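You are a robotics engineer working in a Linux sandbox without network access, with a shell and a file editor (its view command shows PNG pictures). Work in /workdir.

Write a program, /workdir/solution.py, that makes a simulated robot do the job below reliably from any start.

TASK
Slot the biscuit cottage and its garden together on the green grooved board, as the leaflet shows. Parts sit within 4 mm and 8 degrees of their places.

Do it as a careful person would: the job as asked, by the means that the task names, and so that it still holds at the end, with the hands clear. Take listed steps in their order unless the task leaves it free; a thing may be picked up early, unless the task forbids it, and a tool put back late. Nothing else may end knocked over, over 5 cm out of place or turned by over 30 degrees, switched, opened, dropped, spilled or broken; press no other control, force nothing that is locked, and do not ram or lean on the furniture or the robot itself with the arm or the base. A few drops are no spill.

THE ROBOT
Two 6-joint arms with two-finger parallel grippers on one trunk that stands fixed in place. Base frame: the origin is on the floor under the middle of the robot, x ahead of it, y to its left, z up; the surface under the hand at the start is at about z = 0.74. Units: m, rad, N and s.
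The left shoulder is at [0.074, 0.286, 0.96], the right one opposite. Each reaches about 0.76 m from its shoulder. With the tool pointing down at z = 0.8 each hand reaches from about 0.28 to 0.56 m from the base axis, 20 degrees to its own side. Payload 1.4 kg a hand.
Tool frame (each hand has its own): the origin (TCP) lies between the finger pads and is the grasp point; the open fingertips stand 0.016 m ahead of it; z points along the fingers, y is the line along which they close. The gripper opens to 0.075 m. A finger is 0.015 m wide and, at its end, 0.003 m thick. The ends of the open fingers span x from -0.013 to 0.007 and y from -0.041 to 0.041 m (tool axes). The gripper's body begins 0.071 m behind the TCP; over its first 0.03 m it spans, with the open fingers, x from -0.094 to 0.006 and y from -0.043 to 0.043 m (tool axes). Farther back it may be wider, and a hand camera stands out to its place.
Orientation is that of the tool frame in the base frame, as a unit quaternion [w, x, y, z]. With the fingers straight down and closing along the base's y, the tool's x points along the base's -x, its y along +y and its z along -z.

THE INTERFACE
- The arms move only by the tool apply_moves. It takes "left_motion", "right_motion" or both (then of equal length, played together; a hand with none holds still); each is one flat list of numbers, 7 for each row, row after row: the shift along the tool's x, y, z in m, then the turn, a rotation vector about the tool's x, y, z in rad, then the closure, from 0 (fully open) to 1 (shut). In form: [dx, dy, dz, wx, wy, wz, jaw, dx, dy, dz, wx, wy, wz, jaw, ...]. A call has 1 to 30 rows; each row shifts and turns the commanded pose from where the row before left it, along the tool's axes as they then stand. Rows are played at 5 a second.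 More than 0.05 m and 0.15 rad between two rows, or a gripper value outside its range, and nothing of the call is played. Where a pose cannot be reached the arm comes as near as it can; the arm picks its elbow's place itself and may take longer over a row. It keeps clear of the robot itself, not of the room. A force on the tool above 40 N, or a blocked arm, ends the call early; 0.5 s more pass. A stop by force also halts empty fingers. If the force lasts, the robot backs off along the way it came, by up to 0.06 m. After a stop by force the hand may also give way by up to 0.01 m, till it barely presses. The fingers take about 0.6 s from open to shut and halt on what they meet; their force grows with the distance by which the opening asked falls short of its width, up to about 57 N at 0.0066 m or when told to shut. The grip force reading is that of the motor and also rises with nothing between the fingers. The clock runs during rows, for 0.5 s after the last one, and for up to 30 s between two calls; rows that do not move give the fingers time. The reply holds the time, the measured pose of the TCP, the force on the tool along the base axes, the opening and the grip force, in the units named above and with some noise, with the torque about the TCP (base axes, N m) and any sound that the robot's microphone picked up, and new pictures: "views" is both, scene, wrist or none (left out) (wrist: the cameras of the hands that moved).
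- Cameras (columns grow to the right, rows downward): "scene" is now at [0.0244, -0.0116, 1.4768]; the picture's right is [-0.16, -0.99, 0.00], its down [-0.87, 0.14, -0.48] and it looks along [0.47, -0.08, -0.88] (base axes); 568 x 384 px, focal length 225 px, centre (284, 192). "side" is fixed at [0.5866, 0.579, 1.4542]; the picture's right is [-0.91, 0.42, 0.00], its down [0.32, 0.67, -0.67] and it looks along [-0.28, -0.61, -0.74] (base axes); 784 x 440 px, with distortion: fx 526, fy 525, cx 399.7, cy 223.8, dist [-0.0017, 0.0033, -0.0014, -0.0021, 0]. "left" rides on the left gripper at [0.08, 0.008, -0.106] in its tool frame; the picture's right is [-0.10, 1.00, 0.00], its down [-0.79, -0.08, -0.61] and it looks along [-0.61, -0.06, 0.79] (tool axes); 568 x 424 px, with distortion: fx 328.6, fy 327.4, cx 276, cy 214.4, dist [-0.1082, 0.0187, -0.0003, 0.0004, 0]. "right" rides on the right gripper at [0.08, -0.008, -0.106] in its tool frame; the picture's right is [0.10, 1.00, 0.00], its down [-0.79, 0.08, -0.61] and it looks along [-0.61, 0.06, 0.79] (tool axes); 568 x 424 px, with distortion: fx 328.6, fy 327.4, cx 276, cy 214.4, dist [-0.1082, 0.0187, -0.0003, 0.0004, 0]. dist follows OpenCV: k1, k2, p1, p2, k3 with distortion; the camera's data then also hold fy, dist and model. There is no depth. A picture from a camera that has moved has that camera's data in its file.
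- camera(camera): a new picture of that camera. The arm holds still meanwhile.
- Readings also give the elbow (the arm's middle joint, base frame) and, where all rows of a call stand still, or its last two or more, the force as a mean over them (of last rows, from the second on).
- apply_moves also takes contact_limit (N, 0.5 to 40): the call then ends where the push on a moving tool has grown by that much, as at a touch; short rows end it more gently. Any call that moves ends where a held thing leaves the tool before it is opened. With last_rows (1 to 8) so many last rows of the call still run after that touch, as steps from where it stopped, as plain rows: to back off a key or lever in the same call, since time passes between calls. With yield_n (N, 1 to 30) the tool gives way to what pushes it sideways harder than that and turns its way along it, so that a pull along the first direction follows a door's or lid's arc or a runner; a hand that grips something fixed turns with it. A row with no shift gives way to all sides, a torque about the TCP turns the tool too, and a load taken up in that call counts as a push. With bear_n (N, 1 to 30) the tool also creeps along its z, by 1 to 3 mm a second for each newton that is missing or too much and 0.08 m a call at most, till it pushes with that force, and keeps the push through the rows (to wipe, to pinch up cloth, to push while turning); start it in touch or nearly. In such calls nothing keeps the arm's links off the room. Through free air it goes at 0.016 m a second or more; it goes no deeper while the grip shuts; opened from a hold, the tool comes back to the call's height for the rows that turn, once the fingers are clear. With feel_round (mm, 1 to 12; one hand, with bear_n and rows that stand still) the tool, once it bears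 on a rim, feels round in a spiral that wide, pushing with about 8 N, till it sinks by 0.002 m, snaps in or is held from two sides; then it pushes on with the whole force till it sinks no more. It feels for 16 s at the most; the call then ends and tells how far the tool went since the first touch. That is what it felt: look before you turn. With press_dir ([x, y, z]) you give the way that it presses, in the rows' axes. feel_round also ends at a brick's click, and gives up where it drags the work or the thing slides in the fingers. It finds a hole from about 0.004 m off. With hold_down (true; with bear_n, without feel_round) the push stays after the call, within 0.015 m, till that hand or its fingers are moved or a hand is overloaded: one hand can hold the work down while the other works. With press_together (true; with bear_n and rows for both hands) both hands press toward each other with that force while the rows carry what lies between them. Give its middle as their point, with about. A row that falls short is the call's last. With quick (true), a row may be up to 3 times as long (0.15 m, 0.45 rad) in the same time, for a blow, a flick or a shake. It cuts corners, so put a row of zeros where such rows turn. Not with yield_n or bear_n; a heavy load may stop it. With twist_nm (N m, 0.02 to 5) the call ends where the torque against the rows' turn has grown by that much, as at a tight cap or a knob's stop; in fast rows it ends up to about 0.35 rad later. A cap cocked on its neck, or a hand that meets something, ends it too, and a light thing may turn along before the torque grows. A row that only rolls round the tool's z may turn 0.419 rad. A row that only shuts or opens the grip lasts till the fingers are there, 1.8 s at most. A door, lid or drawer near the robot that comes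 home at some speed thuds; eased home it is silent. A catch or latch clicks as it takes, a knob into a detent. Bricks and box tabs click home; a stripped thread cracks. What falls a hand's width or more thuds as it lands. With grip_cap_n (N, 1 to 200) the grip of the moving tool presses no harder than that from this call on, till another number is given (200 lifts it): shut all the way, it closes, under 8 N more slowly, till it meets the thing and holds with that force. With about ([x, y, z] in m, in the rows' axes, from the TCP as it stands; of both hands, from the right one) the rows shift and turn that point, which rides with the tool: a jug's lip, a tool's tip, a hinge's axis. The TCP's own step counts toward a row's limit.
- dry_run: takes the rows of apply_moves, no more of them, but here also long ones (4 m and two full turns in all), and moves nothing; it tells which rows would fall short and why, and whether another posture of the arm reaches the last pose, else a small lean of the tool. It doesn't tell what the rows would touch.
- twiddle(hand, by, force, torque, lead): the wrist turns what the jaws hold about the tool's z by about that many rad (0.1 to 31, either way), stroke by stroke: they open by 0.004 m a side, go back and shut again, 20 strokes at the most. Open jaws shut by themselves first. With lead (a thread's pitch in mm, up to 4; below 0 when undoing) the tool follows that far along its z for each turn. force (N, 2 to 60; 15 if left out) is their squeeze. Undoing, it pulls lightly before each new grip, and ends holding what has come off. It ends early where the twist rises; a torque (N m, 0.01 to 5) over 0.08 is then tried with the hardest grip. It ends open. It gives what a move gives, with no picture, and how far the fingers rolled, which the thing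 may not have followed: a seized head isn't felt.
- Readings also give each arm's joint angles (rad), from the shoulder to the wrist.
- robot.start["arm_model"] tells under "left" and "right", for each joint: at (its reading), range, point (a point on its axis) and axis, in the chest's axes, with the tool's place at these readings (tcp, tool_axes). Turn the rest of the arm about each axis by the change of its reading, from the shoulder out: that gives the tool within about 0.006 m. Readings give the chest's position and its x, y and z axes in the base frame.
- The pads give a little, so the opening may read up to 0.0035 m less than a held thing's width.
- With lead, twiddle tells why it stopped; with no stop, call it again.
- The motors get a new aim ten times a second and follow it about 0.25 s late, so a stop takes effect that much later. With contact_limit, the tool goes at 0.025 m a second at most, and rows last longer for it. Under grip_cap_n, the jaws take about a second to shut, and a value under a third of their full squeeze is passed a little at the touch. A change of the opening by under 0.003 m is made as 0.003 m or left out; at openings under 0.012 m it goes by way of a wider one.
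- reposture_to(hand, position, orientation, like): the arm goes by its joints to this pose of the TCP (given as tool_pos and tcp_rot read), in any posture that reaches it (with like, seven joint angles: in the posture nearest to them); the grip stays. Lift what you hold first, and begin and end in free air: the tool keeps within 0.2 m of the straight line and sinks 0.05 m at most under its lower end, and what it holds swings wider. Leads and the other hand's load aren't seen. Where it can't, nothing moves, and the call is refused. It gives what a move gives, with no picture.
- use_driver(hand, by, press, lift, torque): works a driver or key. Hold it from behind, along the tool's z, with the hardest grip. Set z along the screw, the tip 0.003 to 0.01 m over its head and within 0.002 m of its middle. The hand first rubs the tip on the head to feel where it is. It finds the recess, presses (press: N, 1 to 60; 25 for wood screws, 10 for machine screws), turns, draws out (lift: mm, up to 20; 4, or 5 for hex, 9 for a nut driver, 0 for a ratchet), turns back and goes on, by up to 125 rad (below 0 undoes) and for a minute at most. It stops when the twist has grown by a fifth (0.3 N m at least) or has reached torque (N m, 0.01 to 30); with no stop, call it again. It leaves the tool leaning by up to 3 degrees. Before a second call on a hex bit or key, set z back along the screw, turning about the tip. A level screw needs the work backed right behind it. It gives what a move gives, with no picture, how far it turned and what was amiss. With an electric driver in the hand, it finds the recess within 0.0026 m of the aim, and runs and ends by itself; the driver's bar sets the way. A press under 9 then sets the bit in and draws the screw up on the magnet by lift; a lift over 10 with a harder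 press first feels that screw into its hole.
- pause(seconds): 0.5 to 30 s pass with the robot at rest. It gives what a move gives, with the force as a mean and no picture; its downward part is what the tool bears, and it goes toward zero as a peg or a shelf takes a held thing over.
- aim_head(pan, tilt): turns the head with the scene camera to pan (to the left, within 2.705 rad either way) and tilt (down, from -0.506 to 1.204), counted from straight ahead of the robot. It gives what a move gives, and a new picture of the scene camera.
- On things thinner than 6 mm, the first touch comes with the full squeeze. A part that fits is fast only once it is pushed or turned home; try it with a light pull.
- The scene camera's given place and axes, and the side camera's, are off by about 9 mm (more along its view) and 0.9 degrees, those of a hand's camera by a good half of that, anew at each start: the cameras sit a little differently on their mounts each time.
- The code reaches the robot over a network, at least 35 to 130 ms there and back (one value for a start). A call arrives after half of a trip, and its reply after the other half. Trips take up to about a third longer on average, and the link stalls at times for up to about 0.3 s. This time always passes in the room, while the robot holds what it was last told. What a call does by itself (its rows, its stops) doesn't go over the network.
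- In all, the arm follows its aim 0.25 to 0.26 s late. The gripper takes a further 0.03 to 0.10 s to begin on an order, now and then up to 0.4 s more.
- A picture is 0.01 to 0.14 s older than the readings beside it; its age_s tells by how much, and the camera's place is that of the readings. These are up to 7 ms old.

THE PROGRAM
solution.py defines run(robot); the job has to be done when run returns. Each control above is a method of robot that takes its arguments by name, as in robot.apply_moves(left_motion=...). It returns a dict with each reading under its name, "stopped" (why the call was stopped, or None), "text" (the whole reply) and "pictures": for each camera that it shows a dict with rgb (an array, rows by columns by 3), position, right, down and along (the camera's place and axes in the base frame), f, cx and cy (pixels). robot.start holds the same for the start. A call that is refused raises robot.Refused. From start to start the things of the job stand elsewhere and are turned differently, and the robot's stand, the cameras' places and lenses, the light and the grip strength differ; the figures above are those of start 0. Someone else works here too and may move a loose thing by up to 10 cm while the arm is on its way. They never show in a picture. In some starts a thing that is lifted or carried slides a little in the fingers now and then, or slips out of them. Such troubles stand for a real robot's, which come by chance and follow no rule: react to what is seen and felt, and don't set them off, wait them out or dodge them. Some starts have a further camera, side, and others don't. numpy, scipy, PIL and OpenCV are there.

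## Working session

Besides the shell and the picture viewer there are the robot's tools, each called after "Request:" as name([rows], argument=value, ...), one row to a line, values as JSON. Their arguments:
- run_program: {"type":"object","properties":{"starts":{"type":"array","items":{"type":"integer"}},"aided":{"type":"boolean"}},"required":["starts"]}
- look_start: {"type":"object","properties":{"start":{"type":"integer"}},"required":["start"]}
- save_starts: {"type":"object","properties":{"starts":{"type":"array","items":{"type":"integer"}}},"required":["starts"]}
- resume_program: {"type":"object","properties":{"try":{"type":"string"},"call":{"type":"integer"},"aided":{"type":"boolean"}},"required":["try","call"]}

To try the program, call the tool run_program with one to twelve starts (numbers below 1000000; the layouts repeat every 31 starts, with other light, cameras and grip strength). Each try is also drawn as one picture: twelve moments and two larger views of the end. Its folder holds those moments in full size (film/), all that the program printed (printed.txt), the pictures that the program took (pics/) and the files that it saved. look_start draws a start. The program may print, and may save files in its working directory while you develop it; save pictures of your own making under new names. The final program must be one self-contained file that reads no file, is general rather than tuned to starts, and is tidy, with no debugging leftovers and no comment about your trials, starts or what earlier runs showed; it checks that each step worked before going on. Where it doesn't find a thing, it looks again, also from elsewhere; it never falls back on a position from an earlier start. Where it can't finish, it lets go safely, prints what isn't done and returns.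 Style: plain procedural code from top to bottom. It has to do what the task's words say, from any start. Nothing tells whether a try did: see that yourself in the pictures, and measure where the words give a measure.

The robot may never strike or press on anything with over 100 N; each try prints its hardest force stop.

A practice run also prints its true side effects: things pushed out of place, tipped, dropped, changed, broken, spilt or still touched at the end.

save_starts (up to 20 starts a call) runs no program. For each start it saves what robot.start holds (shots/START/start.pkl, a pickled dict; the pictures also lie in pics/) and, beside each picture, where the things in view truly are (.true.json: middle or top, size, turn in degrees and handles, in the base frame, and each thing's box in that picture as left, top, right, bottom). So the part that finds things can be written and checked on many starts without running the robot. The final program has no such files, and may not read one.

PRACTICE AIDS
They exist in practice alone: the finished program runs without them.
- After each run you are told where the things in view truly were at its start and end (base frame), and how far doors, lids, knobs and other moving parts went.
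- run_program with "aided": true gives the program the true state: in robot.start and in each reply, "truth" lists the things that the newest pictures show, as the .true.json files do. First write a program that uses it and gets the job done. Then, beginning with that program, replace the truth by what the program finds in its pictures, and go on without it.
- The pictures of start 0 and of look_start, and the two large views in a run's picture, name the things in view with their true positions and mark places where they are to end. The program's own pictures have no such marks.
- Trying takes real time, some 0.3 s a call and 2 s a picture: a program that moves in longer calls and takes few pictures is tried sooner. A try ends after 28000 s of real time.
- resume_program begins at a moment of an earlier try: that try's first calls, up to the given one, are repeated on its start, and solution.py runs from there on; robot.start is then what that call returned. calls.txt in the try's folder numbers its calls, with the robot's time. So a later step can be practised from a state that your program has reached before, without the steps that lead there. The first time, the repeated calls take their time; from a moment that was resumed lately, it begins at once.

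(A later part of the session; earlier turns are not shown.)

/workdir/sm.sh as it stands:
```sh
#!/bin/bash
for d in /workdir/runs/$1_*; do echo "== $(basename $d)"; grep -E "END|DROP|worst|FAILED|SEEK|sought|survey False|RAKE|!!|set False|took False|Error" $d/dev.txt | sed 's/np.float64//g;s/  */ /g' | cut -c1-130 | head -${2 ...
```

Request:
run_program(starts=[126,127,128,129,130,131,132,133])

```text
start 126: the program ran to its end; ended at 1365 s after 795 calls; force stops 0; side effects: none; picture: runs/058_start126/film.png
truly, at the start (base frame, m): grooved board middle [0.424, -0.014, 0.747], turned -94.0 degrees; wall biscuit middle [0.487, 0.223, 0.778], turned -89.0 degrees; wall biscuit middle [0.445, 0.223, 0.778], turned -89.0 degrees; gable biscuit middle [0.571, 0.225, 0.807], turned -89.0 degrees; gable biscuit middle [0.529, 0.224, 0.807], turned -89.0 degrees; cleft tree biscuit middle [0.515, -0.322, 0.784], turned -89.0 degrees; pointed tree biscuit middle [0.558, -0.229, 0.793], turned -89.0 degrees; frog biscuit middle [0.513, -0.23, 0.775], turned -89.0 degrees; toadstool biscuit middle [0.47, -0.323, 0.772], turned -89.0 degrees; fence biscuit middle [0.425, -0.324, 0.767], turned -89.0 degrees; fence biscuit middle [0.423, -0.232, 0.767], turned -89.0 degrees; fence biscuit middle [0.38, -0.325, 0.767], turned -89.0 degrees; fence biscuit middle [0.378, -0.233, 0.767], turned -89.0 degrees; gate biscuit middle [0.468, -0.231, 0.771], turned -89.0 degrees; roof biscuit middle [0.366, 0.224, 0.744], turned -100.0 degrees; roof biscuit middle [0.252, 0.252, 0.744], turned -93.0 degrees
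truly, at the end (base frame, m): grooved board middle [0.424, -0.015, 0.747], turned -94.0 degrees; wall biscuit middle [0.464, 0.063, 0.775], turned 176.0 degrees; wall biscuit middle [0.459, -0.009, 0.775], turned 176.0 degrees; gable biscuit middle [0.427, 0.03, 0.804], turned -94.0 degrees; gable biscuit middle [0.497, 0.025, 0.804], turned -94.0 degrees; cleft tree biscuit middle [0.473, -0.101, 0.781], turned -94.0 degrees; pointed tree biscuit middle [0.473, -0.101, 0.79], turned -4.0 degrees; frog biscuit middle [0.385, -0.074, 0.772], turned -94.0 degrees; toadstool biscuit middle [0.376, 0.073, 0.769], turned -94.0 degrees; fence biscuit middle [0.393, 0.119, 0.764], turned -4.0 degrees; fence biscuit middle [0.327, -0.08, 0.764], turned -94.0 degrees; fence biscuit middle [0.376, -0.144, 0.764], turned -4.0 degrees; fence biscuit middle [0.337, 0.063, 0.764], turned -94.0 degrees; gate biscuit middle [0.332, -0.009, 0.768], turned -94.0 degrees; roof biscuit middle [0.464, 0.065, 0.824], turned 176.0 degrees; roof biscuit middle [0.459, -0.011, 0.824], turned 176.0 degrees

start 127: the program ran to its end; ended at 829 s after 451 calls; force stops 0; side effects: none; picture: runs/058_start127/film.png
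truly, at the start (base frame, m): grooved board middle [0.361, -0.009, 0.747], turned -13.0 degrees; wall biscuit middle [0.448, 0.263, 0.778], turned -90.0 degrees; wall biscuit middle [0.406, 0.263, 0.778], turned -90.0 degrees; gable biscuit middle [0.532, 0.264, 0.807], turned -90.0 degrees; gable biscuit middle [0.49, 0.264, 0.807], turned -90.0 degrees; cleft tree biscuit middle [0.46, -0.336, 0.784], turned -90.0 degrees; pointed tree biscuit middle [0.505, -0.244, 0.793], turned -90.0 degrees; frog biscuit middle [0.46, -0.244, 0.775], turned -90.0 degrees; toadstool biscuit middle [0.415, -0.336, 0.772], turned -90.0 degrees; fence biscuit middle [0.37, -0.336, 0.767], turned -90.0 degrees; fence biscuit middle [0.37, -0.244, 0.767], turned -90.0 degrees; fence biscuit middle [0.325, -0.336, 0.767], turned -90.0 degrees; fence biscuit middle [0.325, -0.244, 0.767], turned -90.0 degrees; gate biscuit middle [0.415, -0.244, 0.771], turned -90.0 degrees; roof biscuit middle [0.324, 0.278, 0.744], turned -83.0 degrees; roof biscuit middle [0.216, 0.29, 0.744], turned -85.0 degrees
truly, at the end (base frame, m): grooved board middle [0.362, -0.01, 0.747], turned -13.0 degrees; wall biscuit middle [0.362, 0.025, 0.775], turned -103.0 degrees; wall biscuit middle [0.292, 0.041, 0.775], turned -103.0 degrees; gable biscuit middle [0.334, 0.067, 0.804], turned 167.0 degrees; gable biscuit middle [0.319, -0.001, 0.804], turned 167.0 degrees; cleft tree biscuit middle [0.453, 0.026, 0.781], turned -13.0 degrees; pointed tree biscuit middle [0.454, 0.026, 0.79], turned -103.0 degrees; frog biscuit middle [0.415, -0.058, 0.772], turned -13.0 degrees; toadstool biscuit middle [0.268, -0.043, 0.769], turned -12.0 degrees; fence biscuit middle [0.37, -0.336, 0.767], turned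 -90.0 degrees; fence biscuit middle [0.37, -0.244, 0.767], turned -90.0 degrees; fence biscuit middle [0.325, -0.336, 0.767], turned -90.0 degrees; fence biscuit middle [0.325, -0.244, 0.767], turned -90.0 degrees; gate biscuit middle [0.415, -0.244, 0.771], turned -90.0 degrees; roof biscuit middle [0.364, 0.024, 0.824], turned -103.0 degrees; roof biscuit middle [0.289, 0.041, 0.824], turned 77.0 degrees

start 128: the program ran to its end; ended at 1109 s after 683 calls; force stops 0; side effects: none; picture: runs/058_start128/film.png
truly, at the start (base frame, m): grooved board middle [0.517, -0.008, 0.747], turned -91.0 degrees; wall biscuit middle [0.599, 0.257, 0.778], turned -94.0 degrees; wall biscuit middle [0.557, 0.26, 0.778], turned -94.0 degrees; gable biscuit middle [0.683, 0.251, 0.807], turned -94.0 degrees; gable biscuit middle [0.641, 0.254, 0.807], turned -94.0 degrees; cleft tree biscuit middle [0.564, -0.339, 0.784], turned -80.0 degrees; pointed tree biscuit middle [0.592, -0.24, 0.793], turned -80.0 degrees; frog biscuit middle [0.548, -0.248, 0.775], turned -80.0 degrees; toadstool biscuit middle [0.519, -0.346, 0.772], turned -80.0 degrees; fence biscuit middle [0.475, -0.354, 0.767], turned -80.0 degrees; fence biscuit middle [0.459, -0.263, 0.767], turned -80.0 degrees; fence biscuit middle [0.431, -0.362, 0.767], turned -80.0 degrees; fence biscuit middle [0.415, -0.271, 0.767], turned -80.0 degrees; gate biscuit middle [0.503, -0.256, 0.771], turned -80.0 degrees; roof biscuit middle [0.469, 0.242, 0.744], turned -83.0 degrees; roof biscuit middle [0.377, 0.213, 0.744], turned -92.0 degrees
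truly, at the end (base frame, m): grooved board middle [0.517, -0.008, 0.747], turned -91.0 degrees; wall biscuit middle [0.554, 0.073, 0.775], turned 179.0 degrees; wall biscuit middle [0.553, 0.001, 0.775], turned 179.0 degrees; gable biscuit middle [0.588, 0.037, 0.804], turned -91.0 degrees; gable biscuit middle [0.518, 0.038, 0.804], turned -91.0 degrees; cleft tree biscuit middle [0.572, -0.09, 0.781], turned -91.0 degrees; pointed tree biscuit middle [0.572, -0.09, 0.79], turned -1.0 degrees; frog biscuit middle [0.482, -0.07, 0.772], turned -91.0 degrees; toadstool biscuit middle [0.465, 0.078, 0.769], turned -90.0 degrees; fence biscuit middle [0.424, -0.079, 0.764], turned -91.0 degrees; fence biscuit middle [0.476, -0.139, 0.764], turned 179.0 degrees; fence biscuit middle [0.426, 0.066, 0.764], turned -91.0 degrees; fence biscuit middle [0.48, 0.125, 0.764], turned -1.0 degrees; gate biscuit middle [0.425, -0.006, 0.768], turned -91.0 degrees; roof biscuit middle [0.554, 0.075, 0.824], turned 179.0 degrees; roof biscuit middle [0.553, -0.001, 0.824], turned 179.0 degrees

start 129: the program ran to its end; ended at 1391 s after 718 calls; force stops 0; side effects: none; picture: runs/058_start129/film.png
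truly, at the start (base frame, m): grooved board middle [0.374, -0.005, 0.747], turned -86.0 degrees; wall biscuit middle [0.429, 0.265, 0.778], turned -82.0 degrees; wall biscuit middle [0.388, 0.259, 0.778], turned -82.0 degrees; gable biscuit middle [0.513, 0.276, 0.807], turned -82.0 degrees; gable biscuit middle [0.471, 0.27, 0.807], turned -82.0 degrees; cleft tree biscuit middle [0.481, -0.346, 0.784], turned -94.0 degrees; pointed tree biscuit middle [0.533, -0.258, 0.793], turned -94.0 degrees; frog biscuit middle [0.488, -0.254, 0.775], turned -94.0 degrees; toadstool biscuit middle [0.437, -0.343, 0.772], turned -94.0 degrees; fence biscuit middle [0.392, -0.34, 0.767], turned -94.0 degrees; fence biscuit middle [0.398, -0.248, 0.767], turned -94.0 degrees; fence biscuit middle [0.347, -0.337, 0.767], turned -94.0 degrees; fence biscuit middle [0.353, -0.245, 0.767], turned -94.0 degrees; gate biscuit middle [0.443, -0.251, 0.771], turned -94.0 degrees; roof biscuit middle [0.309, 0.233, 0.744], turned -99.0 degrees; roof biscuit middle [0.223, 0.228, 0.744], turned -87.0 degrees
truly, at the end (base frame, m): grooved board middle [0.374, -0.008, 0.747], turned -86.0 degrees; wall biscuit middle [0.409, 0.003, 0.775], turned -175.0 degrees; wall biscuit middle [0.403, 0.075, 0.775], turned -175.0 degrees; gable biscuit middle [0.441, 0.042, 0.804], turned -85.0 degrees; gable biscuit middle [0.371, 0.037, 0.804], turned -85.0 degrees; cleft tree biscuit middle [0.436, -0.086, 0.781], turned -86.0 degrees; pointed tree biscuit middle [0.436, -0.085, 0.79], turned 4.0 degrees; frog biscuit middle [0.344, -0.072, 0.772], turned -85.0 degrees; toadstool biscuit middle [0.315, 0.073, 0.769], turned 94.0 degrees; fence biscuit middle [0.325, 0.12, 0.764], turned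 4.0 degrees; fence biscuit middle [0.288, -0.087, 0.764], turned -86.0 degrees; fence biscuit middle [0.277, 0.056, 0.764], turned 94.0 degrees; fence biscuit middle [0.345, -0.143, 0.764], turned -176.0 degrees; gate biscuit middle [0.283, -0.016, 0.768], turned 95.0 degrees; roof biscuit middle [0.41, 0.002, 0.824], turned -175.0 degrees; roof biscuit middle [0.403, 0.077, 0.824], turned -175.0 degrees

start 130: the program ran to its end; ended at 1071 s after 625 calls; force stops 0; side effects: none; picture: runs/058_start130/film.png
truly, at the start (base frame, m): grooved board middle [0.387, -0.078, 0.747], turned 95.0 degrees; wall biscuit middle [0.543, 0.194, 0.778], turned -92.0 degrees; wall biscuit middle [0.501, 0.195, 0.778], turned -92.0 degrees; gable biscuit middle [0.627, 0.191, 0.807], turned -92.0 degrees; gable biscuit middle [0.585, 0.192, 0.807], turned -92.0 degrees; cleft tree biscuit middle [0.553, -0.415, 0.784], turned -97.0 degrees; pointed tree biscuit middle [0.608, -0.329, 0.793], turned -97.0 degrees; frog biscuit middle [0.564, -0.323, 0.775], turned -97.0 degrees; toadstool biscuit middle [0.508, -0.41, 0.772], turned -97.0 degrees; fence biscuit middle [0.464, -0.405, 0.767], turned -97.0 degrees; fence biscuit middle [0.474, -0.313, 0.767], turned -97.0 degrees; fence biscuit middle [0.419, -0.399, 0.767], turned -97.0 degrees; fence biscuit middle [0.429, -0.308, 0.767], turned -97.0 degrees; gate biscuit middle [0.519, -0.318, 0.771], turned -97.0 degrees; roof biscuit middle [0.412, 0.216, 0.744], turned -83.0 degrees; roof biscuit middle [0.319, 0.239, 0.744], turned -89.0 degrees
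truly, at the end (base frame, m): grooved board middle [0.426, -0.072, 0.747], turned 95.0 degrees; wall biscuit middle [0.393, -0.085, 0.775], turned -175.0 degrees; wall biscuit middle [0.4, -0.156, 0.775], turned -175.0 degrees; gable biscuit middle [0.361, -0.124, 0.804], turned -85.0 degrees; gable biscuit middle [0.431, -0.118, 0.804], turned -85.0 degrees; cleft tree biscuit middle [0.364, 0.003, 0.781], turned -85.0 degrees; pointed tree biscuit middle [0.363, 0.003, 0.79], turned 5.0 degrees; frog biscuit middle [0.456, -0.008, 0.772], turned -84.0 degrees; toadstool biscuit middle [0.487, -0.152, 0.769], turned -85.0 degrees; fence biscuit middle [0.479, -0.2, 0.764], turned -175.0 degrees; fence biscuit middle [0.525, -0.135, 0.764], turned 96.0 degrees; fence biscuit middle [0.511, 0.008, 0.764], turned -85.0 degrees; fence biscuit middle [0.454, 0.063, 0.764], turned 5.0 degrees; gate biscuit middle [0.518, -0.063, 0.768], turned -85.0 degrees; roof biscuit middle [0.392, -0.083, 0.824], turned -175.0 degrees; roof biscuit middle [0.4, -0.159, 0.824], turned -175.0 degrees

start 131: the program ran to its end; ended at 1220 s after 739 calls; force stops 0; side effects: none; picture: runs/058_start131/film.png
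truly, at the start (base frame, m): grooved board middle [0.467, -0.034, 0.747], turned -86.0 degrees; wall biscuit middle [0.538, 0.221, 0.778], turned -84.0 degrees; wall biscuit middle [0.496, 0.217, 0.778], turned -84.0 degrees; gable biscuit middle [0.622, 0.23, 0.807], turned -84.0 degrees; gable biscuit middle [0.58, 0.225, 0.807], turned -84.0 degrees; cleft tree biscuit middle [0.583, -0.357, 0.784], turned -82.0 degrees; pointed tree biscuit middle [0.616, -0.26, 0.793], turned -82.0 degrees; frog biscuit middle [0.571, -0.266, 0.775], turned -82.0 degrees; toadstool biscuit middle [0.539, -0.363, 0.772], turned -82.0 degrees; fence biscuit middle [0.494, -0.369, 0.767], turned -82.0 degrees; fence biscuit middle [0.482, -0.278, 0.767], turned -82.0 degrees; fence biscuit middle [0.45, -0.375, 0.767], turned -82.0 degrees; fence biscuit middle [0.438, -0.284, 0.767], turned -82.0 degrees; gate biscuit middle [0.527, -0.272, 0.771], turned -82.0 degrees; roof biscuit middle [0.414, 0.269, 0.744], turned -81.0 degrees; roof biscuit middle [0.322, 0.199, 0.744], turned -81.0 degrees
truly, at the end (base frame, m): grooved board middle [0.467, -0.038, 0.747], turned -87.0 degrees; wall biscuit middle [0.498, 0.045, 0.775], turned -176.0 degrees; wall biscuit middle [0.502, -0.027, 0.775], turned -176.0 degrees; gable biscuit middle [0.465, 0.007, 0.804], turned -86.0 degrees; gable biscuit middle [0.535, 0.011, 0.804], turned -86.0 degrees; cleft tree biscuit middle [0.527, -0.116, 0.781], turned -86.0 degrees; pointed tree biscuit middle [0.527, -0.116, 0.79], turned 4.0 degrees; frog biscuit middle [0.436, -0.102, 0.772], turned -86.0 degrees; toadstool biscuit middle [0.41, 0.044, 0.769], turned -87.0 degrees; fence biscuit middle [0.42, 0.091, 0.764], turned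 3.0 degrees; fence biscuit middle [0.38, -0.116, 0.764], turned -87.0 degrees; fence biscuit middle [0.436, -0.172, 0.764], turned 4.0 degrees; fence biscuit middle [0.371, 0.028, 0.764], turned -86.0 degrees; gate biscuit middle [0.376, -0.044, 0.768], turned -86.0 degrees; roof biscuit middle [0.497, 0.047, 0.824], turned 4.0 degrees; roof biscuit middle [0.502, -0.029, 0.824], turned -176.0 degrees

start 132: the program ran to its end; ended at 1085 s after 642 calls; force stops 0; side effects: none; picture: runs/058_start132/film.png
truly, at the start (base frame, m): grooved board middle [0.489, -0.138, 0.747], turned -90.0 degrees; wall biscuit middle [0.582, 0.132, 0.778], turned -92.0 degrees; wall biscuit middle [0.54, 0.133, 0.778], turned -92.0 degrees; gable biscuit middle [0.666, 0.129, 0.807], turned -92.0 degrees; gable biscuit middle [0.624, 0.131, 0.807], turned -92.0 degrees; cleft tree biscuit middle [0.609, -0.449, 0.784], turned -92.0 degrees; pointed tree biscuit middle [0.657, -0.358, 0.793], turned -92.0 degrees; frog biscuit middle [0.612, -0.357, 0.775], turned -92.0 degrees; toadstool biscuit middle [0.564, -0.447, 0.772], turned -92.0 degrees; fence biscuit middle [0.519, -0.446, 0.767], turned -92.0 degrees; fence biscuit middle [0.522, -0.354, 0.767], turned -92.0 degrees; fence biscuit middle [0.474, -0.444, 0.767], turned -92.0 degrees; fence biscuit middle [0.478, -0.352, 0.767], turned -92.0 degrees; gate biscuit middle [0.567, -0.355, 0.771], turned -92.0 degrees; roof biscuit middle [0.463, 0.124, 0.744], turned -92.0 degrees; roof biscuit middle [0.379, 0.171, 0.744], turned -85.0 degrees
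truly, at the end (base frame, m): grooved board middle [0.49, -0.138, 0.747], turned -90.0 degrees; wall biscuit middle [0.526, -0.057, 0.775], turned 179.0 degrees; wall biscuit middle [0.525, -0.129, 0.775], turned 179.0 degrees; gable biscuit middle [0.56, -0.093, 0.804], turned -90.0 degrees; gable biscuit middle [0.491, -0.093, 0.804], turned -90.0 degrees; cleft tree biscuit middle [0.544, -0.221, 0.781], turned -90.0 degrees; pointed tree biscuit middle [0.544, -0.221, 0.79], turned 0.0 degrees; frog biscuit middle [0.454, -0.2, 0.772], turned -90.0 degrees; toadstool biscuit middle [0.437, -0.052, 0.769], turned -90.0 degrees; fence biscuit middle [0.451, -0.006, 0.764], turned -1.0 degrees; fence biscuit middle [0.448, -0.27, 0.764], turned 180.0 degrees; fence biscuit middle [0.397, -0.209, 0.764], turned -90.0 degrees; fence biscuit middle [0.398, -0.065, 0.764], turned -90.0 degrees; gate biscuit middle [0.398, -0.137, 0.768], turned -91.0 degrees; roof biscuit middle [0.526, -0.055, 0.825], turned 0.0 degrees; roof biscuit middle [0.525, -0.131, 0.825], turned 180.0 degrees

start 133: the program ran to its end; ended at 1272 s after 687 calls; force stops 0; side effects: none; picture: runs/058_start133/film.png
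truly, at the start (base frame, m): grooved board middle [0.454, 0.017, 0.747], turned 7.0 degrees; wall biscuit middle [0.543, 0.256, 0.778], turned -100.0 degrees; wall biscuit middle [0.502, 0.264, 0.778], turned -100.0 degrees; gable biscuit middle [0.626, 0.241, 0.807], turned -100.0 degrees; gable biscuit middle [0.585, 0.248, 0.807], turned -100.0 degrees; cleft tree biscuit middle [0.57, -0.34, 0.784], turned -77.0 degrees; pointed tree biscuit middle [0.594, -0.24, 0.793], turned -77.0 degrees; frog biscuit middle [0.55, -0.25, 0.775], turned -77.0 degrees; toadstool biscuit middle [0.526, -0.349, 0.772], turned -77.0 degrees; fence biscuit middle [0.482, -0.359, 0.767], turned -77.0 degrees; fence biscuit middle [0.462, -0.269, 0.767], turned -77.0 degrees; fence biscuit middle [0.438, -0.369, 0.767], turned -77.0 degrees; fence biscuit middle [0.418, -0.279, 0.767], turned -77.0 degrees; gate biscuit middle [0.506, -0.26, 0.771], turned -77.0 degrees; roof biscuit middle [0.421, 0.218, 0.744], turned -95.0 degrees; roof biscuit middle [0.318, 0.258, 0.744], turned -77.0 degrees
truly, at the end (base frame, m): grooved board middle [0.428, 0.012, 0.747], turned 7.0 degrees; wall biscuit middle [0.413, 0.046, 0.775], turned -83.0 degrees; wall biscuit middle [0.342, 0.037, 0.775], turned -83.0 degrees; gable biscuit middle [0.374, 0.076, 0.804], turned -174.0 degrees; gable biscuit middle [0.382, 0.006, 0.804], turned -173.0 degrees; cleft tree biscuit middle [0.503, 0.076, 0.781], turned 7.0 degrees; pointed tree biscuit middle [0.504, 0.076, 0.79], turned -83.0 degrees; frog biscuit middle [0.494, -0.015, 0.772], turned 7.0 degrees; toadstool biscuit middle [0.349, -0.05, 0.769], turned 7.0 degrees; fence biscuit middle [0.301, -0.042, 0.764], turned 97.0 degrees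; fence biscuit middle [0.367, -0.087, 0.764], turned -173.0 degrees; fence biscuit middle [0.51, -0.071, 0.764], turned -173.0 degrees; fence biscuit middle [0.564, -0.013, 0.764], turned 97.0 degrees; gate biscuit middle [0.438, -0.079, 0.768], turned -173.0 degrees; roof biscuit middle [0.416, 0.045, 0.824], turned -83.0 degrees; roof biscuit middle [0.34, 0.037, 0.824], turned 97.0 degrees
```

```bash
cd /workdir && ./sm.sh 058 20; cat runs/058_start127/printed.txt | tail; tail -60 runs/058_start127/dev.txt | cut -c1-200
```

```text
== 058_start126
 85 SEEK board [431. -11. 740.] call 18
 99 sought True board [430. -12. 740.]
1557 END t 1364.8 cpu 159 open {}
1557 worst (((2.3365319944673377), (5.648129533650939)), 'gumdrop 1')
== 058_start127
 539 RAKE roof 2 [211.6 287.4 740. ] [ 0. -0. 95.2] way [1. 0.09] 80.0 call 290
 863 SEEK gumdrop 1 [ 466. -416. 740.] call 443
 881 sought True gumdrop 1 [ 523. -421. 740.]
 881 took False 0.0744 0.2 call 449
 912 took False 0.0744 0.2 call 449
1000 RAKE gumdrop 1 [ 522.7 -421.4 740. ] [0. 0. 7.8] way [0.91 0.42] 40.0 call 449
1004 RAKE gumdrop 1 [ 522.7 -421.4 740. ] [0. 0. 7.8] way [0.97 0.26] 70.0 call 449
1006 RAKE gumdrop 1 [ 522.7 -421.4 740. ] [0. 0. 7.8] way [0.94 0.34] 40.0 call 449
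1009 RAKE gumdrop 1 [ 522.7 -421.4 740. ] [0. 0. 7.8] way [0.98 0.17] 70.0 call 449
1011 RAKE gumdrop 1 [ 522.7 -421.4 740. ] [0. 0. 7.8] way [0.97 0.26] 40.0 call 449
1014 took False 0.0744 0.2 call 449
1110 RAKE gumdrop 1 [ 522.7 -421.4 740. ] [0. 0. 7.8] way [0.91 0.42] 40.0 call 449
1113 RAKE gumdrop 1 [ 522.7 -421.4 740. ] [0. 0. 7.8] way [0.97 0.26] 70.0 call 449
1114 RAKE gumdrop 1 [ 522.7 -421.4 740. ] [0. 0. 7.8] way [0.94 0.34] 40.0 call 449
1117 RAKE gumdrop 1 [ 522.7 -421.4 740. ] [0. 0. 7.8] way [0.98 0.17] 70.0 call 449
1119 RAKE gumdrop 1 [ 522.7 -421.4 740. ] [0. 0. 7.8] way [0.97 0.26] 40.0 call 449
1122 took False 0.0744 0.2 call 449
1224 RAKE gumdrop 1 [ 522.7 -421.4 740. ] [0. 0. 7.8] way [0.91 0.42] 40.0 call 449
1226 RAKE gumdrop 1 [ 522.7 -421.4 740. ] [0. 0. 7.8] way [0.97 0.26] 70.0 call 449
1228 RAKE gumdrop 1 [ 522.7 -421.4 740. ] [0. 0. 7.8] way [0.94 0.34] 40.0 call 449
== 058_start128
1173 !! call 659 apply_moves None ['left hand out of reach, approached as far as the arm can: row 18 (row 18: the arm would meet t
1220 END t 1109.2 cpu 113 open {}
1220 worst (((1.6444043849076941), (1.1317191839302545)), 'gable 3')
== 058_start129
 574 RAKE roof 2 [220.4 226.5 740. ] [ 0. 0. 93.3] way [1. 0.06] 80.0 call 274
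1261 set False fence 4 misfit [21.1 23.6] pre call 549 t 1090.0
1285 set False fence 4 misfit [200.5 84.3] pre call 554 t 1106.7
1637 END t 1390.9 cpu 183 open {}
1637 worst (((0.9402071465370958), (1.2219221078619706)), 'wall 1')
== 058_start130
 368 RAKE board [390.2 -69.6 740. ] [ 0. 0. 96.2] way [0.99 0.11] 40.0 call 179
1164 END t 1071.1 cpu 110 open {}
1164 worst (((0.9689703138950432), (0.3331000289888515)), 'gumdrop 2')
== 058_start131
 418 !! call 224 apply_moves stopped in row 5 (left hand): the held thing left the tool; the commanded pose is now the measured on
 973 took False 0.036 0.1 call 536
 980 took False 0.036 0.0 call 539
1279 took False 0.075 0.0 call 687
1405 END t 1220.4 cpu 124 open {}
1405 worst (((0.9306810533318979), (0.030404932255839127)), 'gumdrop 2')
== 058_start132
 909 !! call 520 apply_moves None ['left hand out of reach, approached as far as the arm can: row 23 (row 23: the arm would meet t
1161 END t 1084.8 cpu 98 open {}
1161 worst (((1.360003793171653), (0.5318380762646546)), 'gumdrop 2')
== 058_start133
 997 RAKE board [464.6 13.4 740. ] [0.1 0. 7.9] way [-0.99 -0.14] 40.0 call 526
1338 set False fence 2 misfit [22.8 11.8] pre call 643 t 1179.0
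1358 set False fence 2 misfit [23.7 13.3] pre call 648 t 1194.6
1446 END t 1272.3 cpu 170 open {}
1446 worst (((1.2976748194593397), (1.190542140349578)), 'frog 7')
1857   travel right False [ 0.505 -0.368  0.845] lead [-2.3 -0.1  1.6] [-0.4  0.2 -0.4] call 449
1858   travel right False [ 0.505 -0.368  0.845] lead [-2.3 -0.1  1.6] [-0.4  0.2 -0.4] call 449
1858  raked False gumdrop 1 [ 522.7 -421.4  740. ] [0.  0.  7.8]
1858 RAKE gumdrop 1 [ 522.7 -421.4  740. ] [0.  0.  7.8] way [0.97 0.26] 40.0 call 449
1858   travel right False [ 0.505 -0.368  0.845] lead [-2.3 -0.1  1.6] [-0.4  0.2 -0.4] call 449
1859   travel right False [ 0.505 -0.368  0.845] lead [-2.3 -0.1  1.6] [-0.4  0.2 -0.4] call 449
1859   travel right False [ 0.505 -0.368  0.845] lead [-2.3 -0.1  1.6] [-0.4  0.2 -0.4] call 449
1860   travel right False [ 0.505 -0.368  0.845] lead [-2.3 -0.1  1.6] [-0.4  0.2 -0.4] call 449
1860  raked False gumdrop 1 [ 522.7 -421.4  740. ] [0.  0.  7.8]
1860 RAKE gumdrop 1 [ 522.7 -421.4  740. ] [0.  0.  7.8] way [-1.    0.09] 110.0 call 449
1861   travel right False [ 0.505 -0.368  0.845] lead [-2.3 -0.1  1.6] [-0.4  0.2 -0.4] call 449
1861   travel right False [ 0.505 -0.368  0.845] lead [-2.3 -0.1  1.6] [-0.4  0.2 -0.4] call 449
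1861  raked False gumdrop 1 [ 522.7 -421.4  740. ] [0.  0.  7.8]
1861 RAKE gumdrop 1 [ 522.7 -421.4  740. ] [0.  0.  7.8] way [0.98 0.17] 70.0 call 449
1862   travel right False [ 0.505 -0.368  0.845] lead [-2.3 -0.1  1.6] [-0.4  0.2 -0.4] call 449
1863  raked False gumdrop 1 [ 522.7 -421.4  740. ] [0.  0.  7.8]
1863 TAKE gumdrop 1 right edge-28 at [-5.  3. 21.] tilt 0 cost 7.9 to None [ 277. -150.] call 449
1864   travel right False [ 0.505 -0.368  0.845] lead [-2.3 -0.1  1.6] [-0.4  0.2 -0.4] call 449
1864  took False 0.0744 0.2 call 449
1946 RAKE gumdrop 1 [ 522.7 -421.4  740. ] [0.  0.  7.8] way [0.91 0.42] 40.0 call 449
1947   travel right False [ 0.505 -0.368  0.845] lead [-2.3 -0.1  1.6] [-0.4  0.2 -0.4] call 449
1947   travel right False [ 0.505 -0.368  0.845] lead [-2.3 -0.1  1.6] [-0.4  0.2 -0.4] call 449
1948  raked False gumdrop 1 [ 522.7 -421.4  740. ] [0.  0.  7.8]
1948 RAKE gumdrop 1 [ 522.7 -421.4  740. ] [0.  0.  7.8] way [0.97 0.26] 70.0 call 449
1949   travel right False [ 0.505 -0.368  0.845] lead [-2.3 -0.1  1.6] [-0.4  0.2 -0.4] call 449
1950  raked False gumdrop 1 [ 522.7 -421.4  740. ] [0.  0.  7.8]
1950 RAKE gumdrop 1 [ 522.7 -421.4  740. ] [0.  0.  7.8] way [0.94 0.34] 40.0 call 449
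1951   travel right False [ 0.505 -0.368  0.845] lead [-2.3 -0.1  1.6] [-0.4  0.2 -0.4] call 449
1951   travel right False [ 0.505 -0.368  0.845] lead [-2.3 -0.1  1.6] [-0.4  0.2 -0.4] call 449
1952   travel right False [ 0.505 -0.368  0.845] lead [-2.3 -0.1  1.6] [-0.4  0.2 -0.4] call 449
1952  raked False gumdrop 1 [ 522.7 -421.4  740. ] [0.  0.  7.8]
1952 RAKE gumdrop 1 [ 522.7 -421.4  740. ] [0.  0.  7.8] way [-1.  0.] 150.0 call 449
1953   travel right False [ 0.505 -0.368  0.845] lead [-2.3 -0.1  1.6] [-0.4  0.2 -0.4] call 449
1954   travel right False [ 0.505 -0.368  0.845] lead [-2.3 -0.1  1.6] [-0.4  0.2 -0.4] call 449
1954   travel right False [ 0.505 -0.368  0.845] lead [-2.3 -0.1  1.6] [-0.4  0.2 -0.4] call 449
1955   travel right False [ 0.505 -0.368  0.845] lead [-2.3 -0.1  1.6] [-0.4  0.2 -0.4] call 449
1955  raked False gumdrop 1 [ 522.7 -421.4  740. ] [0.  0.  7.8]
1955 RAKE gumdrop 1 [ 522.7 -421.4  740. ] [0.  0.  7.8] way [0.97 0.26] 40.0 call 449
1955   travel right False [ 0.505 -0.368  0.845] lead [-2.3 -0.1  1.6] [-0.4  0.2 -0.4] call 449
1956   travel right False [ 0.505 -0.368  0.845] lead [-2.3 -0.1  1.6] [-0.4  0.2 -0.4] call 449
1956   travel right False [ 0.505 -0.368  0.845] lead [-2.3 -0.1  1.6] [-0.4  0.2 -0.4] call 449
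1957   travel right False [ 0.505 -0.368  0.845] lead [-2.3 -0.1  1.6] [-0.4  0.2 -0.4] call 449
1957  raked False gumdrop 1 [ 522.7 -421.4  740. ] [0.  0.  7.8]
1957 RAKE gumdrop 1 [ 522.7 -421.4  740. ] [0.  0.  7.8] way [-1.    0.09] 110.0 call 449
1958   travel right False [ 0.505 -0.368  0.845] lead [-2.3 -0.1  1.6] [-0.4  0.2 -0.4] call 449
1958   travel right False [ 0.505 -0.368  0.845] lead [-2.3 -0.1  1.6] [-0.4  0.2 -0.4] call 449
1958  raked False gumdrop 1 [ 522.7 -421.4  740. ] [0.  0.  7.8]
1958 RAKE gumdrop 1 [ 522.7 -421.4  740. ] [0.  0.  7.8] way [0.98 0.17] 70.0 call 449
1959   travel right False [ 0.505 -0.368  0.845] lead [-2.3 -0.1  1.6] [-0.4  0.2 -0.4] call 449
1960  raked False gumdrop 1 [ 522.7 -421.4  740. ] [0.  0.  7.8]
1960 TAKE gumdrop 1 right edge-7 at [-1.  3. 21.] tilt 0 cost 8.5 to None [ 277. -150.] call 449
1961   travel right False [ 0.505 -0.368  0.845] lead [-2.3 -0.1  1.6] [-0.4  0.2 -0.4] call 449
1961  took False 0.0744 0.2 call 449
1961 FAILED gumdrop
1977   travel right True [ 0.321 -0.314  1.149] lead [-2.5 -0.2  0.1] [-0.  -0.1  0.2] call 451
1977 END t 829.1 cpu 1126 open {'gumdrop': 1, 'gate': 1, 'fence': 4}
1977   worst ((np.float64(477.9965553372129), np.float64(0.31811512955448945)), 'gumdrop 1')
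Not done: 1 x gumdrop not in place.
Not done: 1 x gate not in place.
Not done: 4 x fence not in place.
```

View /workdir/runs/058_start127/film.png

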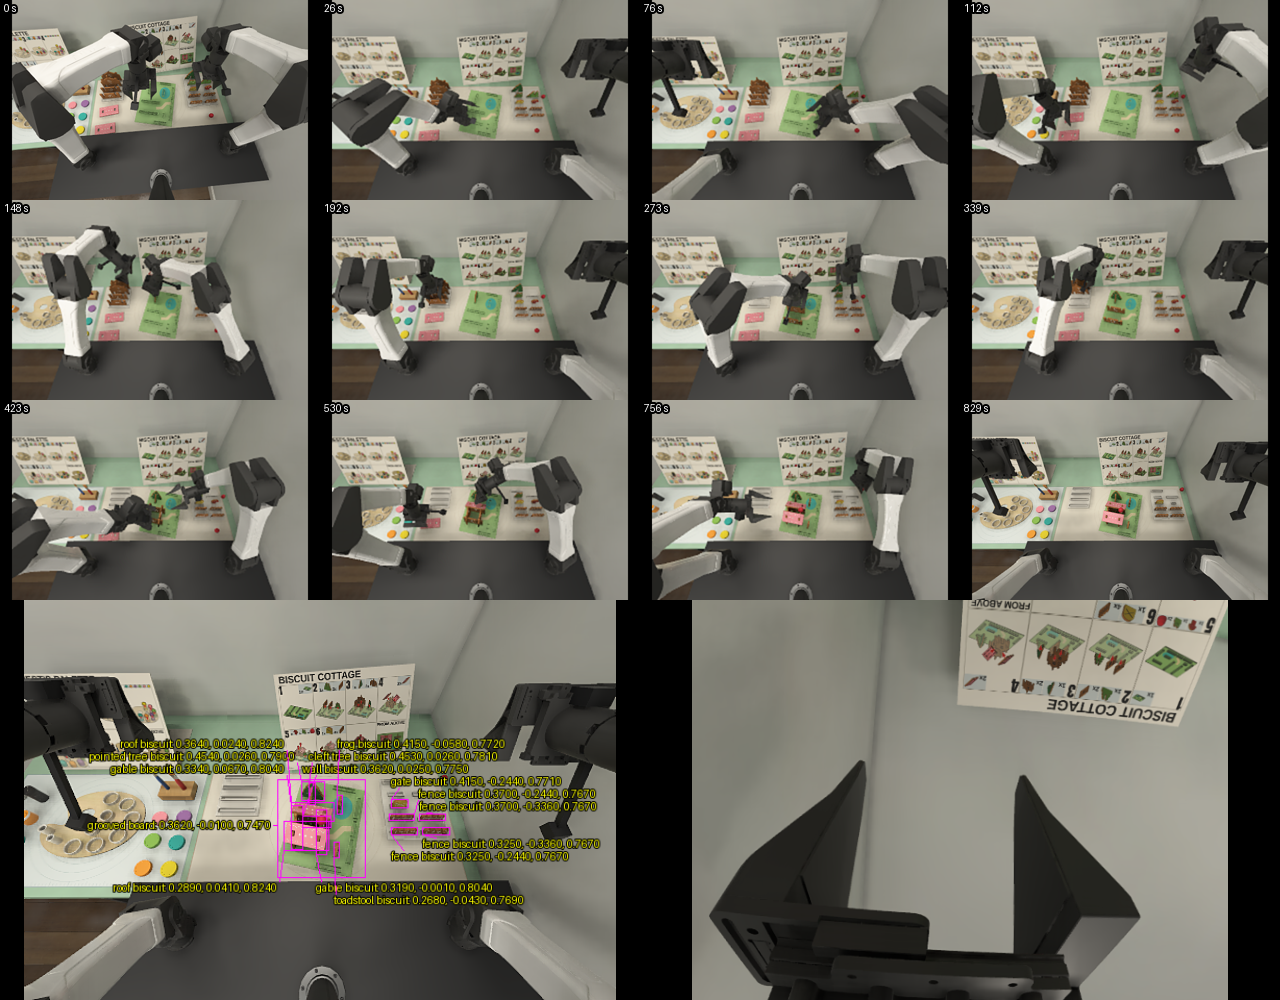

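```bash
cd /workdir && grep -n "" runs/058_start127/dev.txt | sed -n '1,30p' | cut -c1-170; n=$(grep -n "SEEK gumdrop" runs/058_start127/dev.txt | head -1 | cut -d: -f1); sed -n "$((n-45)),$((n+32))p" runs/058_start127/dev.txt | cut -c1-190
```

```text
1:   2   travel left True [0.33  0.33  1.149] lead [-0.5  0.3 -0.8] [-0.  -0.3  0.2] call 1
2:   3   travel right True [ 0.329 -0.31   1.148] lead [-1.8  0.1 -0.1] [-0.4 -0.3  0.1] call 2
3:  15    sight board [(0.95, 360.0, -15.0), (0.86, 378.0, -3.0)]
4:  16    pic 0 scene board 0.53 rel 10.5 own [-1.   0.3  0. ] [-0.  -0.  -0.5] 
5:  24    sight house rack [(0.94, 468.0, 263.0), (0.86, 468.0, 263.0)]
6:  25    pic 0 scene house rack 0.76 rel 4.1 own [ 2.  0. -0.] [-0.  -0.   0.5] 
7:  38    sight garden rack [(0.84, 414.0, -296.0), (0.49, 324.0, -296.0)]
8:  38    pic 0 scene garden rack 0.76 rel 2.4 own [-1.7  0.   0. ] [ 0.  -0.   0.1] 
9:  38   room wall -449.0 leaflet -307.0
10:  40    sight roof 1 [(0.94, 324.0, 275.0), (0.92, 213.0, 287.0)]
11:  41    pic 0 scene roof 1 0.82 rel 3.5 own [-0.8  2.3  0. ] [-0.  -0.  -2.5] 
12:  43    sight roof 2 [(0.92, 213.0, 287.0), (0.79, 213.0, 287.0)]
13:  43    pic 0 scene roof 2 0.7 rel 1.5 own [-1.2 -0.3  0. ] [-0.  -0.  -4.6] 
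14:  44    sight gumdrop 1 [(0.94, 468.0, -416.0), (0.92, 243.0, -326.0)]
15:  44    pic 0 scene gumdrop 1 None rel 0.0 own [0. 0. 0.] [0. 0. 0.] 
16:  45    sight gumdrop 2 [(0.93, 243.0, -326.0)]
17:  45    pic 0 scene gumdrop 2 None rel 0.0 own [0. 0. 0.] [0. 0. 0.] 
18:  59   travel left True [0.305 0.025 0.842] lead [ 0.8  1.7 -0.4] [-0.3  0.1 -0.3] call 5
19:  61    pic 1 left  board 0.78 rel 15.3 own [-0.1 -0.2  0. ] [-0.  0. -0.] 
20:  64   travel left True [0.421 0.038 0.881] lead [-0.3 -1.3  0.8] [-0.4  0.4 -0.4] call 7
21:  64    pic 2 left  board 0.77 rel 4.5 own [-0.7  0.1  0. ] [-0.  0. -0.] 
22:  68   travel left True [ 0.305 -0.054  0.829] lead [ 0.6 -0.1 -0.9] [-0.1 -0.   0.5] call 9
23:  69    pic 3 left  board 0.81 rel 4.7 own [ 0.3 -0.6  0. ] [-0.   0.   0.1] 
24:  71   travel left True [0.347 0.025 0.827] lead [-2.1 -0.4 -2.9] [ 0.1 -0.5  0.4] call 11
25:  72    pic 4 left  board 0.9 rel 1.8 own [-0.4  0.3  0. ] [-0.  0. -0.] 
26:  75   travel left True [0.398 0.007 0.844] lead [0.  0.2 1.6] [ 0.6 -0.   0.2] call 13
27:  76    pic 5 left  board 0.81 rel 2.1 own [-0.   0.2  0. ] [-0.  0.  0.] 
28:  79   travel left True [0.331 0.322 1.149] lead [-1.8  1.2 -0.4] [-0.1 -0.2 -0.4] call 15
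29:  86   travel right True [ 0.348 -0.014  0.848] lead [-0.6 -0.2  0.7] [-0.2  0.1 -0.3] call 17
30:  88    pic 6 right board 0.8 rel 8.5 own [ 0.   0.6 -0. ] [-0.  0. -0.] 
 724    pic 107 left  board 0.7 rel 0.4 own [ 0.3 -0.3  0. ] [0. 0. 0.] 
 724    pic 107 left  frog 7 0.54 rel 0.9 own [0.  0.4 0. ] [ 0.7 -0.  -0.1] 
 728    reach True [3.2 1.  3.8] [-0.3  0.2 -0. ] call 398
 728    pic 108 left  board 0.71 rel 0.3 own [0.3 0.1 0. ] [0. 0. 0.] 
 728    pic 108 left  frog 7 0.68 rel 0.3 own [ 0.2 -0.  -0.1] [-0.2  0.1 -0.2] 
 728  set True frog 7 misfit [0.3 0.3] pre -0.2/0.8/0 call 399 t 668.5
 730 TAKE gumdrop 2 right edge+0 at [-0.  0. 18.] tilt 0 cost 0.0 to board [-45.   1.] call 399
 735   travel right True [ 0.24  -0.325  0.797] lead [ 0.5 -0.6 -0.2] [-0.3  0.2  0.1] call 400
 735    pic 109 right gumdrop 2 0.84 rel 1.7 own [-0.3 -0.5  0. ] [-0.   0.   0.4] 
 737    reach True [-0.1 -0.7  0.4] [ 0.  -0.2  0.2] call 403
 738    reach True [ 0.2 -0.7 -0.2] [ 0.   0.1 -0. ] call 405
 739    reach True [ 0.3  0.3 -0.2] [ 0.   0.1 -0.2] call 406
 742    squeezed 24.7 4.2
 744    reach True [1.  0.7 2.8] [-0.2  0.   0. ] call 409
 744  took True 0.0247 4.6 call 409
 747   travel left True [0.335 0.321 1.148] lead [ 0.2  2.5 -1. ] [-0.7 -0.1 -0.2] call 410
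 754   travel right True [ 0.318 -0.005  0.896] lead [-0.8  1.   2.5] [ 0.1  0.2 -0. ] call 411
 759   travel left True [0.274 0.131 0.979] lead [ 0.3  1.7 -0.8] [-0.3  0.1 -0.2] call 412
 759   watch left True dist 292.0
 760    pic 110 left  board 0.73 rel 2.6 own [-0.2 -0.   0. ] [ 0.   0.  -0.1] 
 760    pic 110 left  gumdrop 2 0.91 rel 1.8 own [ 0.7 -0.1  0.8] [ 0.  -0.7  0. ] 
 761    pic 111 right board 0.73 rel 2.4 own [-0.3 -0.3 -0. ] [ 0.  0. -0.] 
 761    pic 111 right gumdrop 2 0.92 rel 0.6 own [-0.2  0.2  0.5] [0.  0.1 0. ] 
 764    pic 112 right board 0.77 rel 0.6 own [ 0.1 -0.1 -0. ] [0. 0. 0.] 
 766    pic 113 right board 0.76 rel 0.7 own [ 0.  -0.1 -0. ] [ 0.  0. -0.] 
 768    pic 114 right board 0.77 rel 0.4 own [-0. -0. -0.] [ 0.  0. -0.] 
 770    pic 115 right board 0.77 rel 0.2 own [ 0. -0. -0.] [ 0. -0. -0.] 
 772    pic 116 right board 0.77 rel 0.0 own [ 0. -0. -0.] [ 0. -0.  0.] 
 774    pic 117 right board 0.76 rel 0.0 own [ 0. -0. -0.] [ 0. -0. -0.] 
 776    pic 118 right board 0.76 rel 0.3 own [ 0. -0. -0.] [0. 0. 0.] 
 778    pic 119 right board 0.77 rel 0.4 own [ 0. -0. -0.] [0. 0. 0.] 
 778   line True 25.2/2.2/2 15.8/1.0/1 12.8/1.0/-1 13.9/1.2/-1 13.7/1.0/-1 13.8/1.0/-1 12.2/1.2/-3 12.5/1.2/-5 13.3/1.3/-5
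 786   lower True 13.3/1.3/-5 10.4/1.2/-3 7.4/0.6/-0 4.6/0.9/2 -0.4/0.8/3
 791    pic 120 left  board 0.74 rel 0.8 own [-0.2  0.1  0. ] [ 0.   0.  -0.1] 
 791    pic 120 left  gumdrop 2 1.0 rel 0.7 own [ 0.  -0.   0.3] [ 0.  -0.5  0. ] 
 795    reach True [0.3 0.8 4.6] [ 0.1  0.1 -0.2] call 438
 795    pic 121 left  board 0.74 rel 0.3 own [0.  0.1 0. ] [0.  0.  0.1] 
 796    pic 121 left  gumdrop 2 0.96 rel 0.5 own [0.4 0.2 0.2] [-0.2  0.1 -0. ] 
 796  set True gumdrop 2 misfit [0.5 0.2] pre 0.1/0.8/0 call 439 t 720.5
 841 TAKE gumdrop 1 right edge+14 at [ 3.  2. 19.] tilt 0 cost 2.6 to None [ 327. -150.] call 439
 857   travel right True [ 0.473 -0.402  0.799] lead [ 0.1 -1.2  1.9] [-0.   0.6 -0.4] call 440
 858    pic 122 right gumdrop 1 0.0 rel 0.0 own [0. 0. 0.] [0. 0. 0.] 
 862   travel left True [ 0.418 -0.239  0.893] lead [-0.6  2.5  1.9] [ 0.  -0.1  0.2] call 442
 862   watch left True dist 358.0
 863    pic 123 left  gumdrop 1 0.0 rel 0.0 own [0. 0. 0.] [0. 0. 0.] 
 863 SEEK gumdrop 1 [ 466. -416.  740.] call 443
 866   travel left True [0.336 0.323 1.148] lead [ 0.9  0.9 -1.7] [-0.3  0.2  0.5] call 444
 870   travel right True [ 0.321 -0.315  1.15 ] lead [-1.7  1.1  0.8] [-0.3 -0.4  0. ] call 445
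 870    sight gumdrop 1 [(0.95, 525.0, -422.0)]
 880   travel right True [ 0.506 -0.367  0.846] lead [-2.3 -0.1  1.6] [-0.4  0.2 -0.4] call 448
 880   watch right True dist 249.0
 881    pic 125 right gumdrop 1 0.75 rel 2.2 own [-2.3  0.6  0. ] [0.  0.  7.8] 
 881  sought True gumdrop 1 [ 523. -421.  740.]
 881  took False 0.0744 0.2 call 449
 911 TAKE gumdrop 1 right edge-28 at [-5.  3. 21.] tilt 0 cost 2.9 to None [ 277. -150.] call 449
 912   travel right False [ 0.505 -0.368  0.845] lead [-2.3 -0.1  1.6] [-0.4  0.2 -0.4] call 449
 912  took False 0.0744 0.2 call 449
1000 RAKE gumdrop 1 [ 522.7 -421.4  740. ] [0.  0.  7.8] way [0.91 0.42] 40.0 call 449
1002   travel right False [ 0.505 -0.368  0.845] lead [-2.3 -0.1  1.6] [-0.4  0.2 -0.4] call 449
1003   travel right False [ 0.505 -0.368  0.845] lead [-2.3 -0.1  1.6] [-0.4  0.2 -0.4] call 449
1004  raked False gumdrop 1 [ 522.7 -421.4  740. ] [0.  0.  7.8]
1004 RAKE gumdrop 1 [ 522.7 -421.4  740. ] [0.  0.  7.8] way [0.97 0.26] 70.0 call 449
1004   travel right False [ 0.505 -0.368  0.845] lead [-2.3 -0.1  1.6] [-0.4  0.2 -0.4] call 449
1006  raked False gumdrop 1 [ 522.7 -421.4  740. ] [0.  0.  7.8]
1006 RAKE gumdrop 1 [ 522.7 -421.4  740. ] [0.  0.  7.8] way [0.94 0.34] 40.0 call 449
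1007   travel right False [ 0.505 -0.368  0.845] lead [-2.3 -0.1  1.6] [-0.4  0.2 -0.4] call 449
1007   travel right False [ 0.505 -0.368  0.845] lead [-2.3 -0.1  1.6] [-0.4  0.2 -0.4] call 449
1008   travel right False [ 0.505 -0.368  0.845] lead [-2.3 -0.1  1.6] [-0.4  0.2 -0.4] call 449
1009  raked False gumdrop 1 [ 522.7 -421.4  740. ] [0.  0.  7.8]
1009 RAKE gumdrop 1 [ 522.7 -421.4  740. ] [0.  0.  7.8] way [0.98 0.17] 70.0 call 449
1010   travel right False [ 0.505 -0.368  0.845] lead [-2.3 -0.1  1.6] [-0.4  0.2 -0.4] call 449
1011  raked False gumdrop 1 [ 522.7 -421.4  740. ] [0.  0.  7.8]
1011 RAKE gumdrop 1 [ 522.7 -421.4  740. ] [0.  0.  7.8] way [0.97 0.26] 40.0 call 449
1012   travel right False [ 0.505 -0.368  0.845] lead [-2.3 -0.1  1.6] [-0.4  0.2 -0.4] call 449
1012   travel right False [ 0.505 -0.368  0.845] lead [-2.3 -0.1  1.6] [-0.4  0.2 -0.4] call 449
1013   travel right False [ 0.505 -0.368  0.845] lead [-2.3 -0.1  1.6] [-0.4  0.2 -0.4] call 449
1013   travel right False [ 0.505 -0.368  0.845] lead [-2.3 -0.1  1.6] [-0.4  0.2 -0.4] call 449
1013  raked False gumdrop 1 [ 522.7 -421.4  740. ] [0.  0.  7.8]
```

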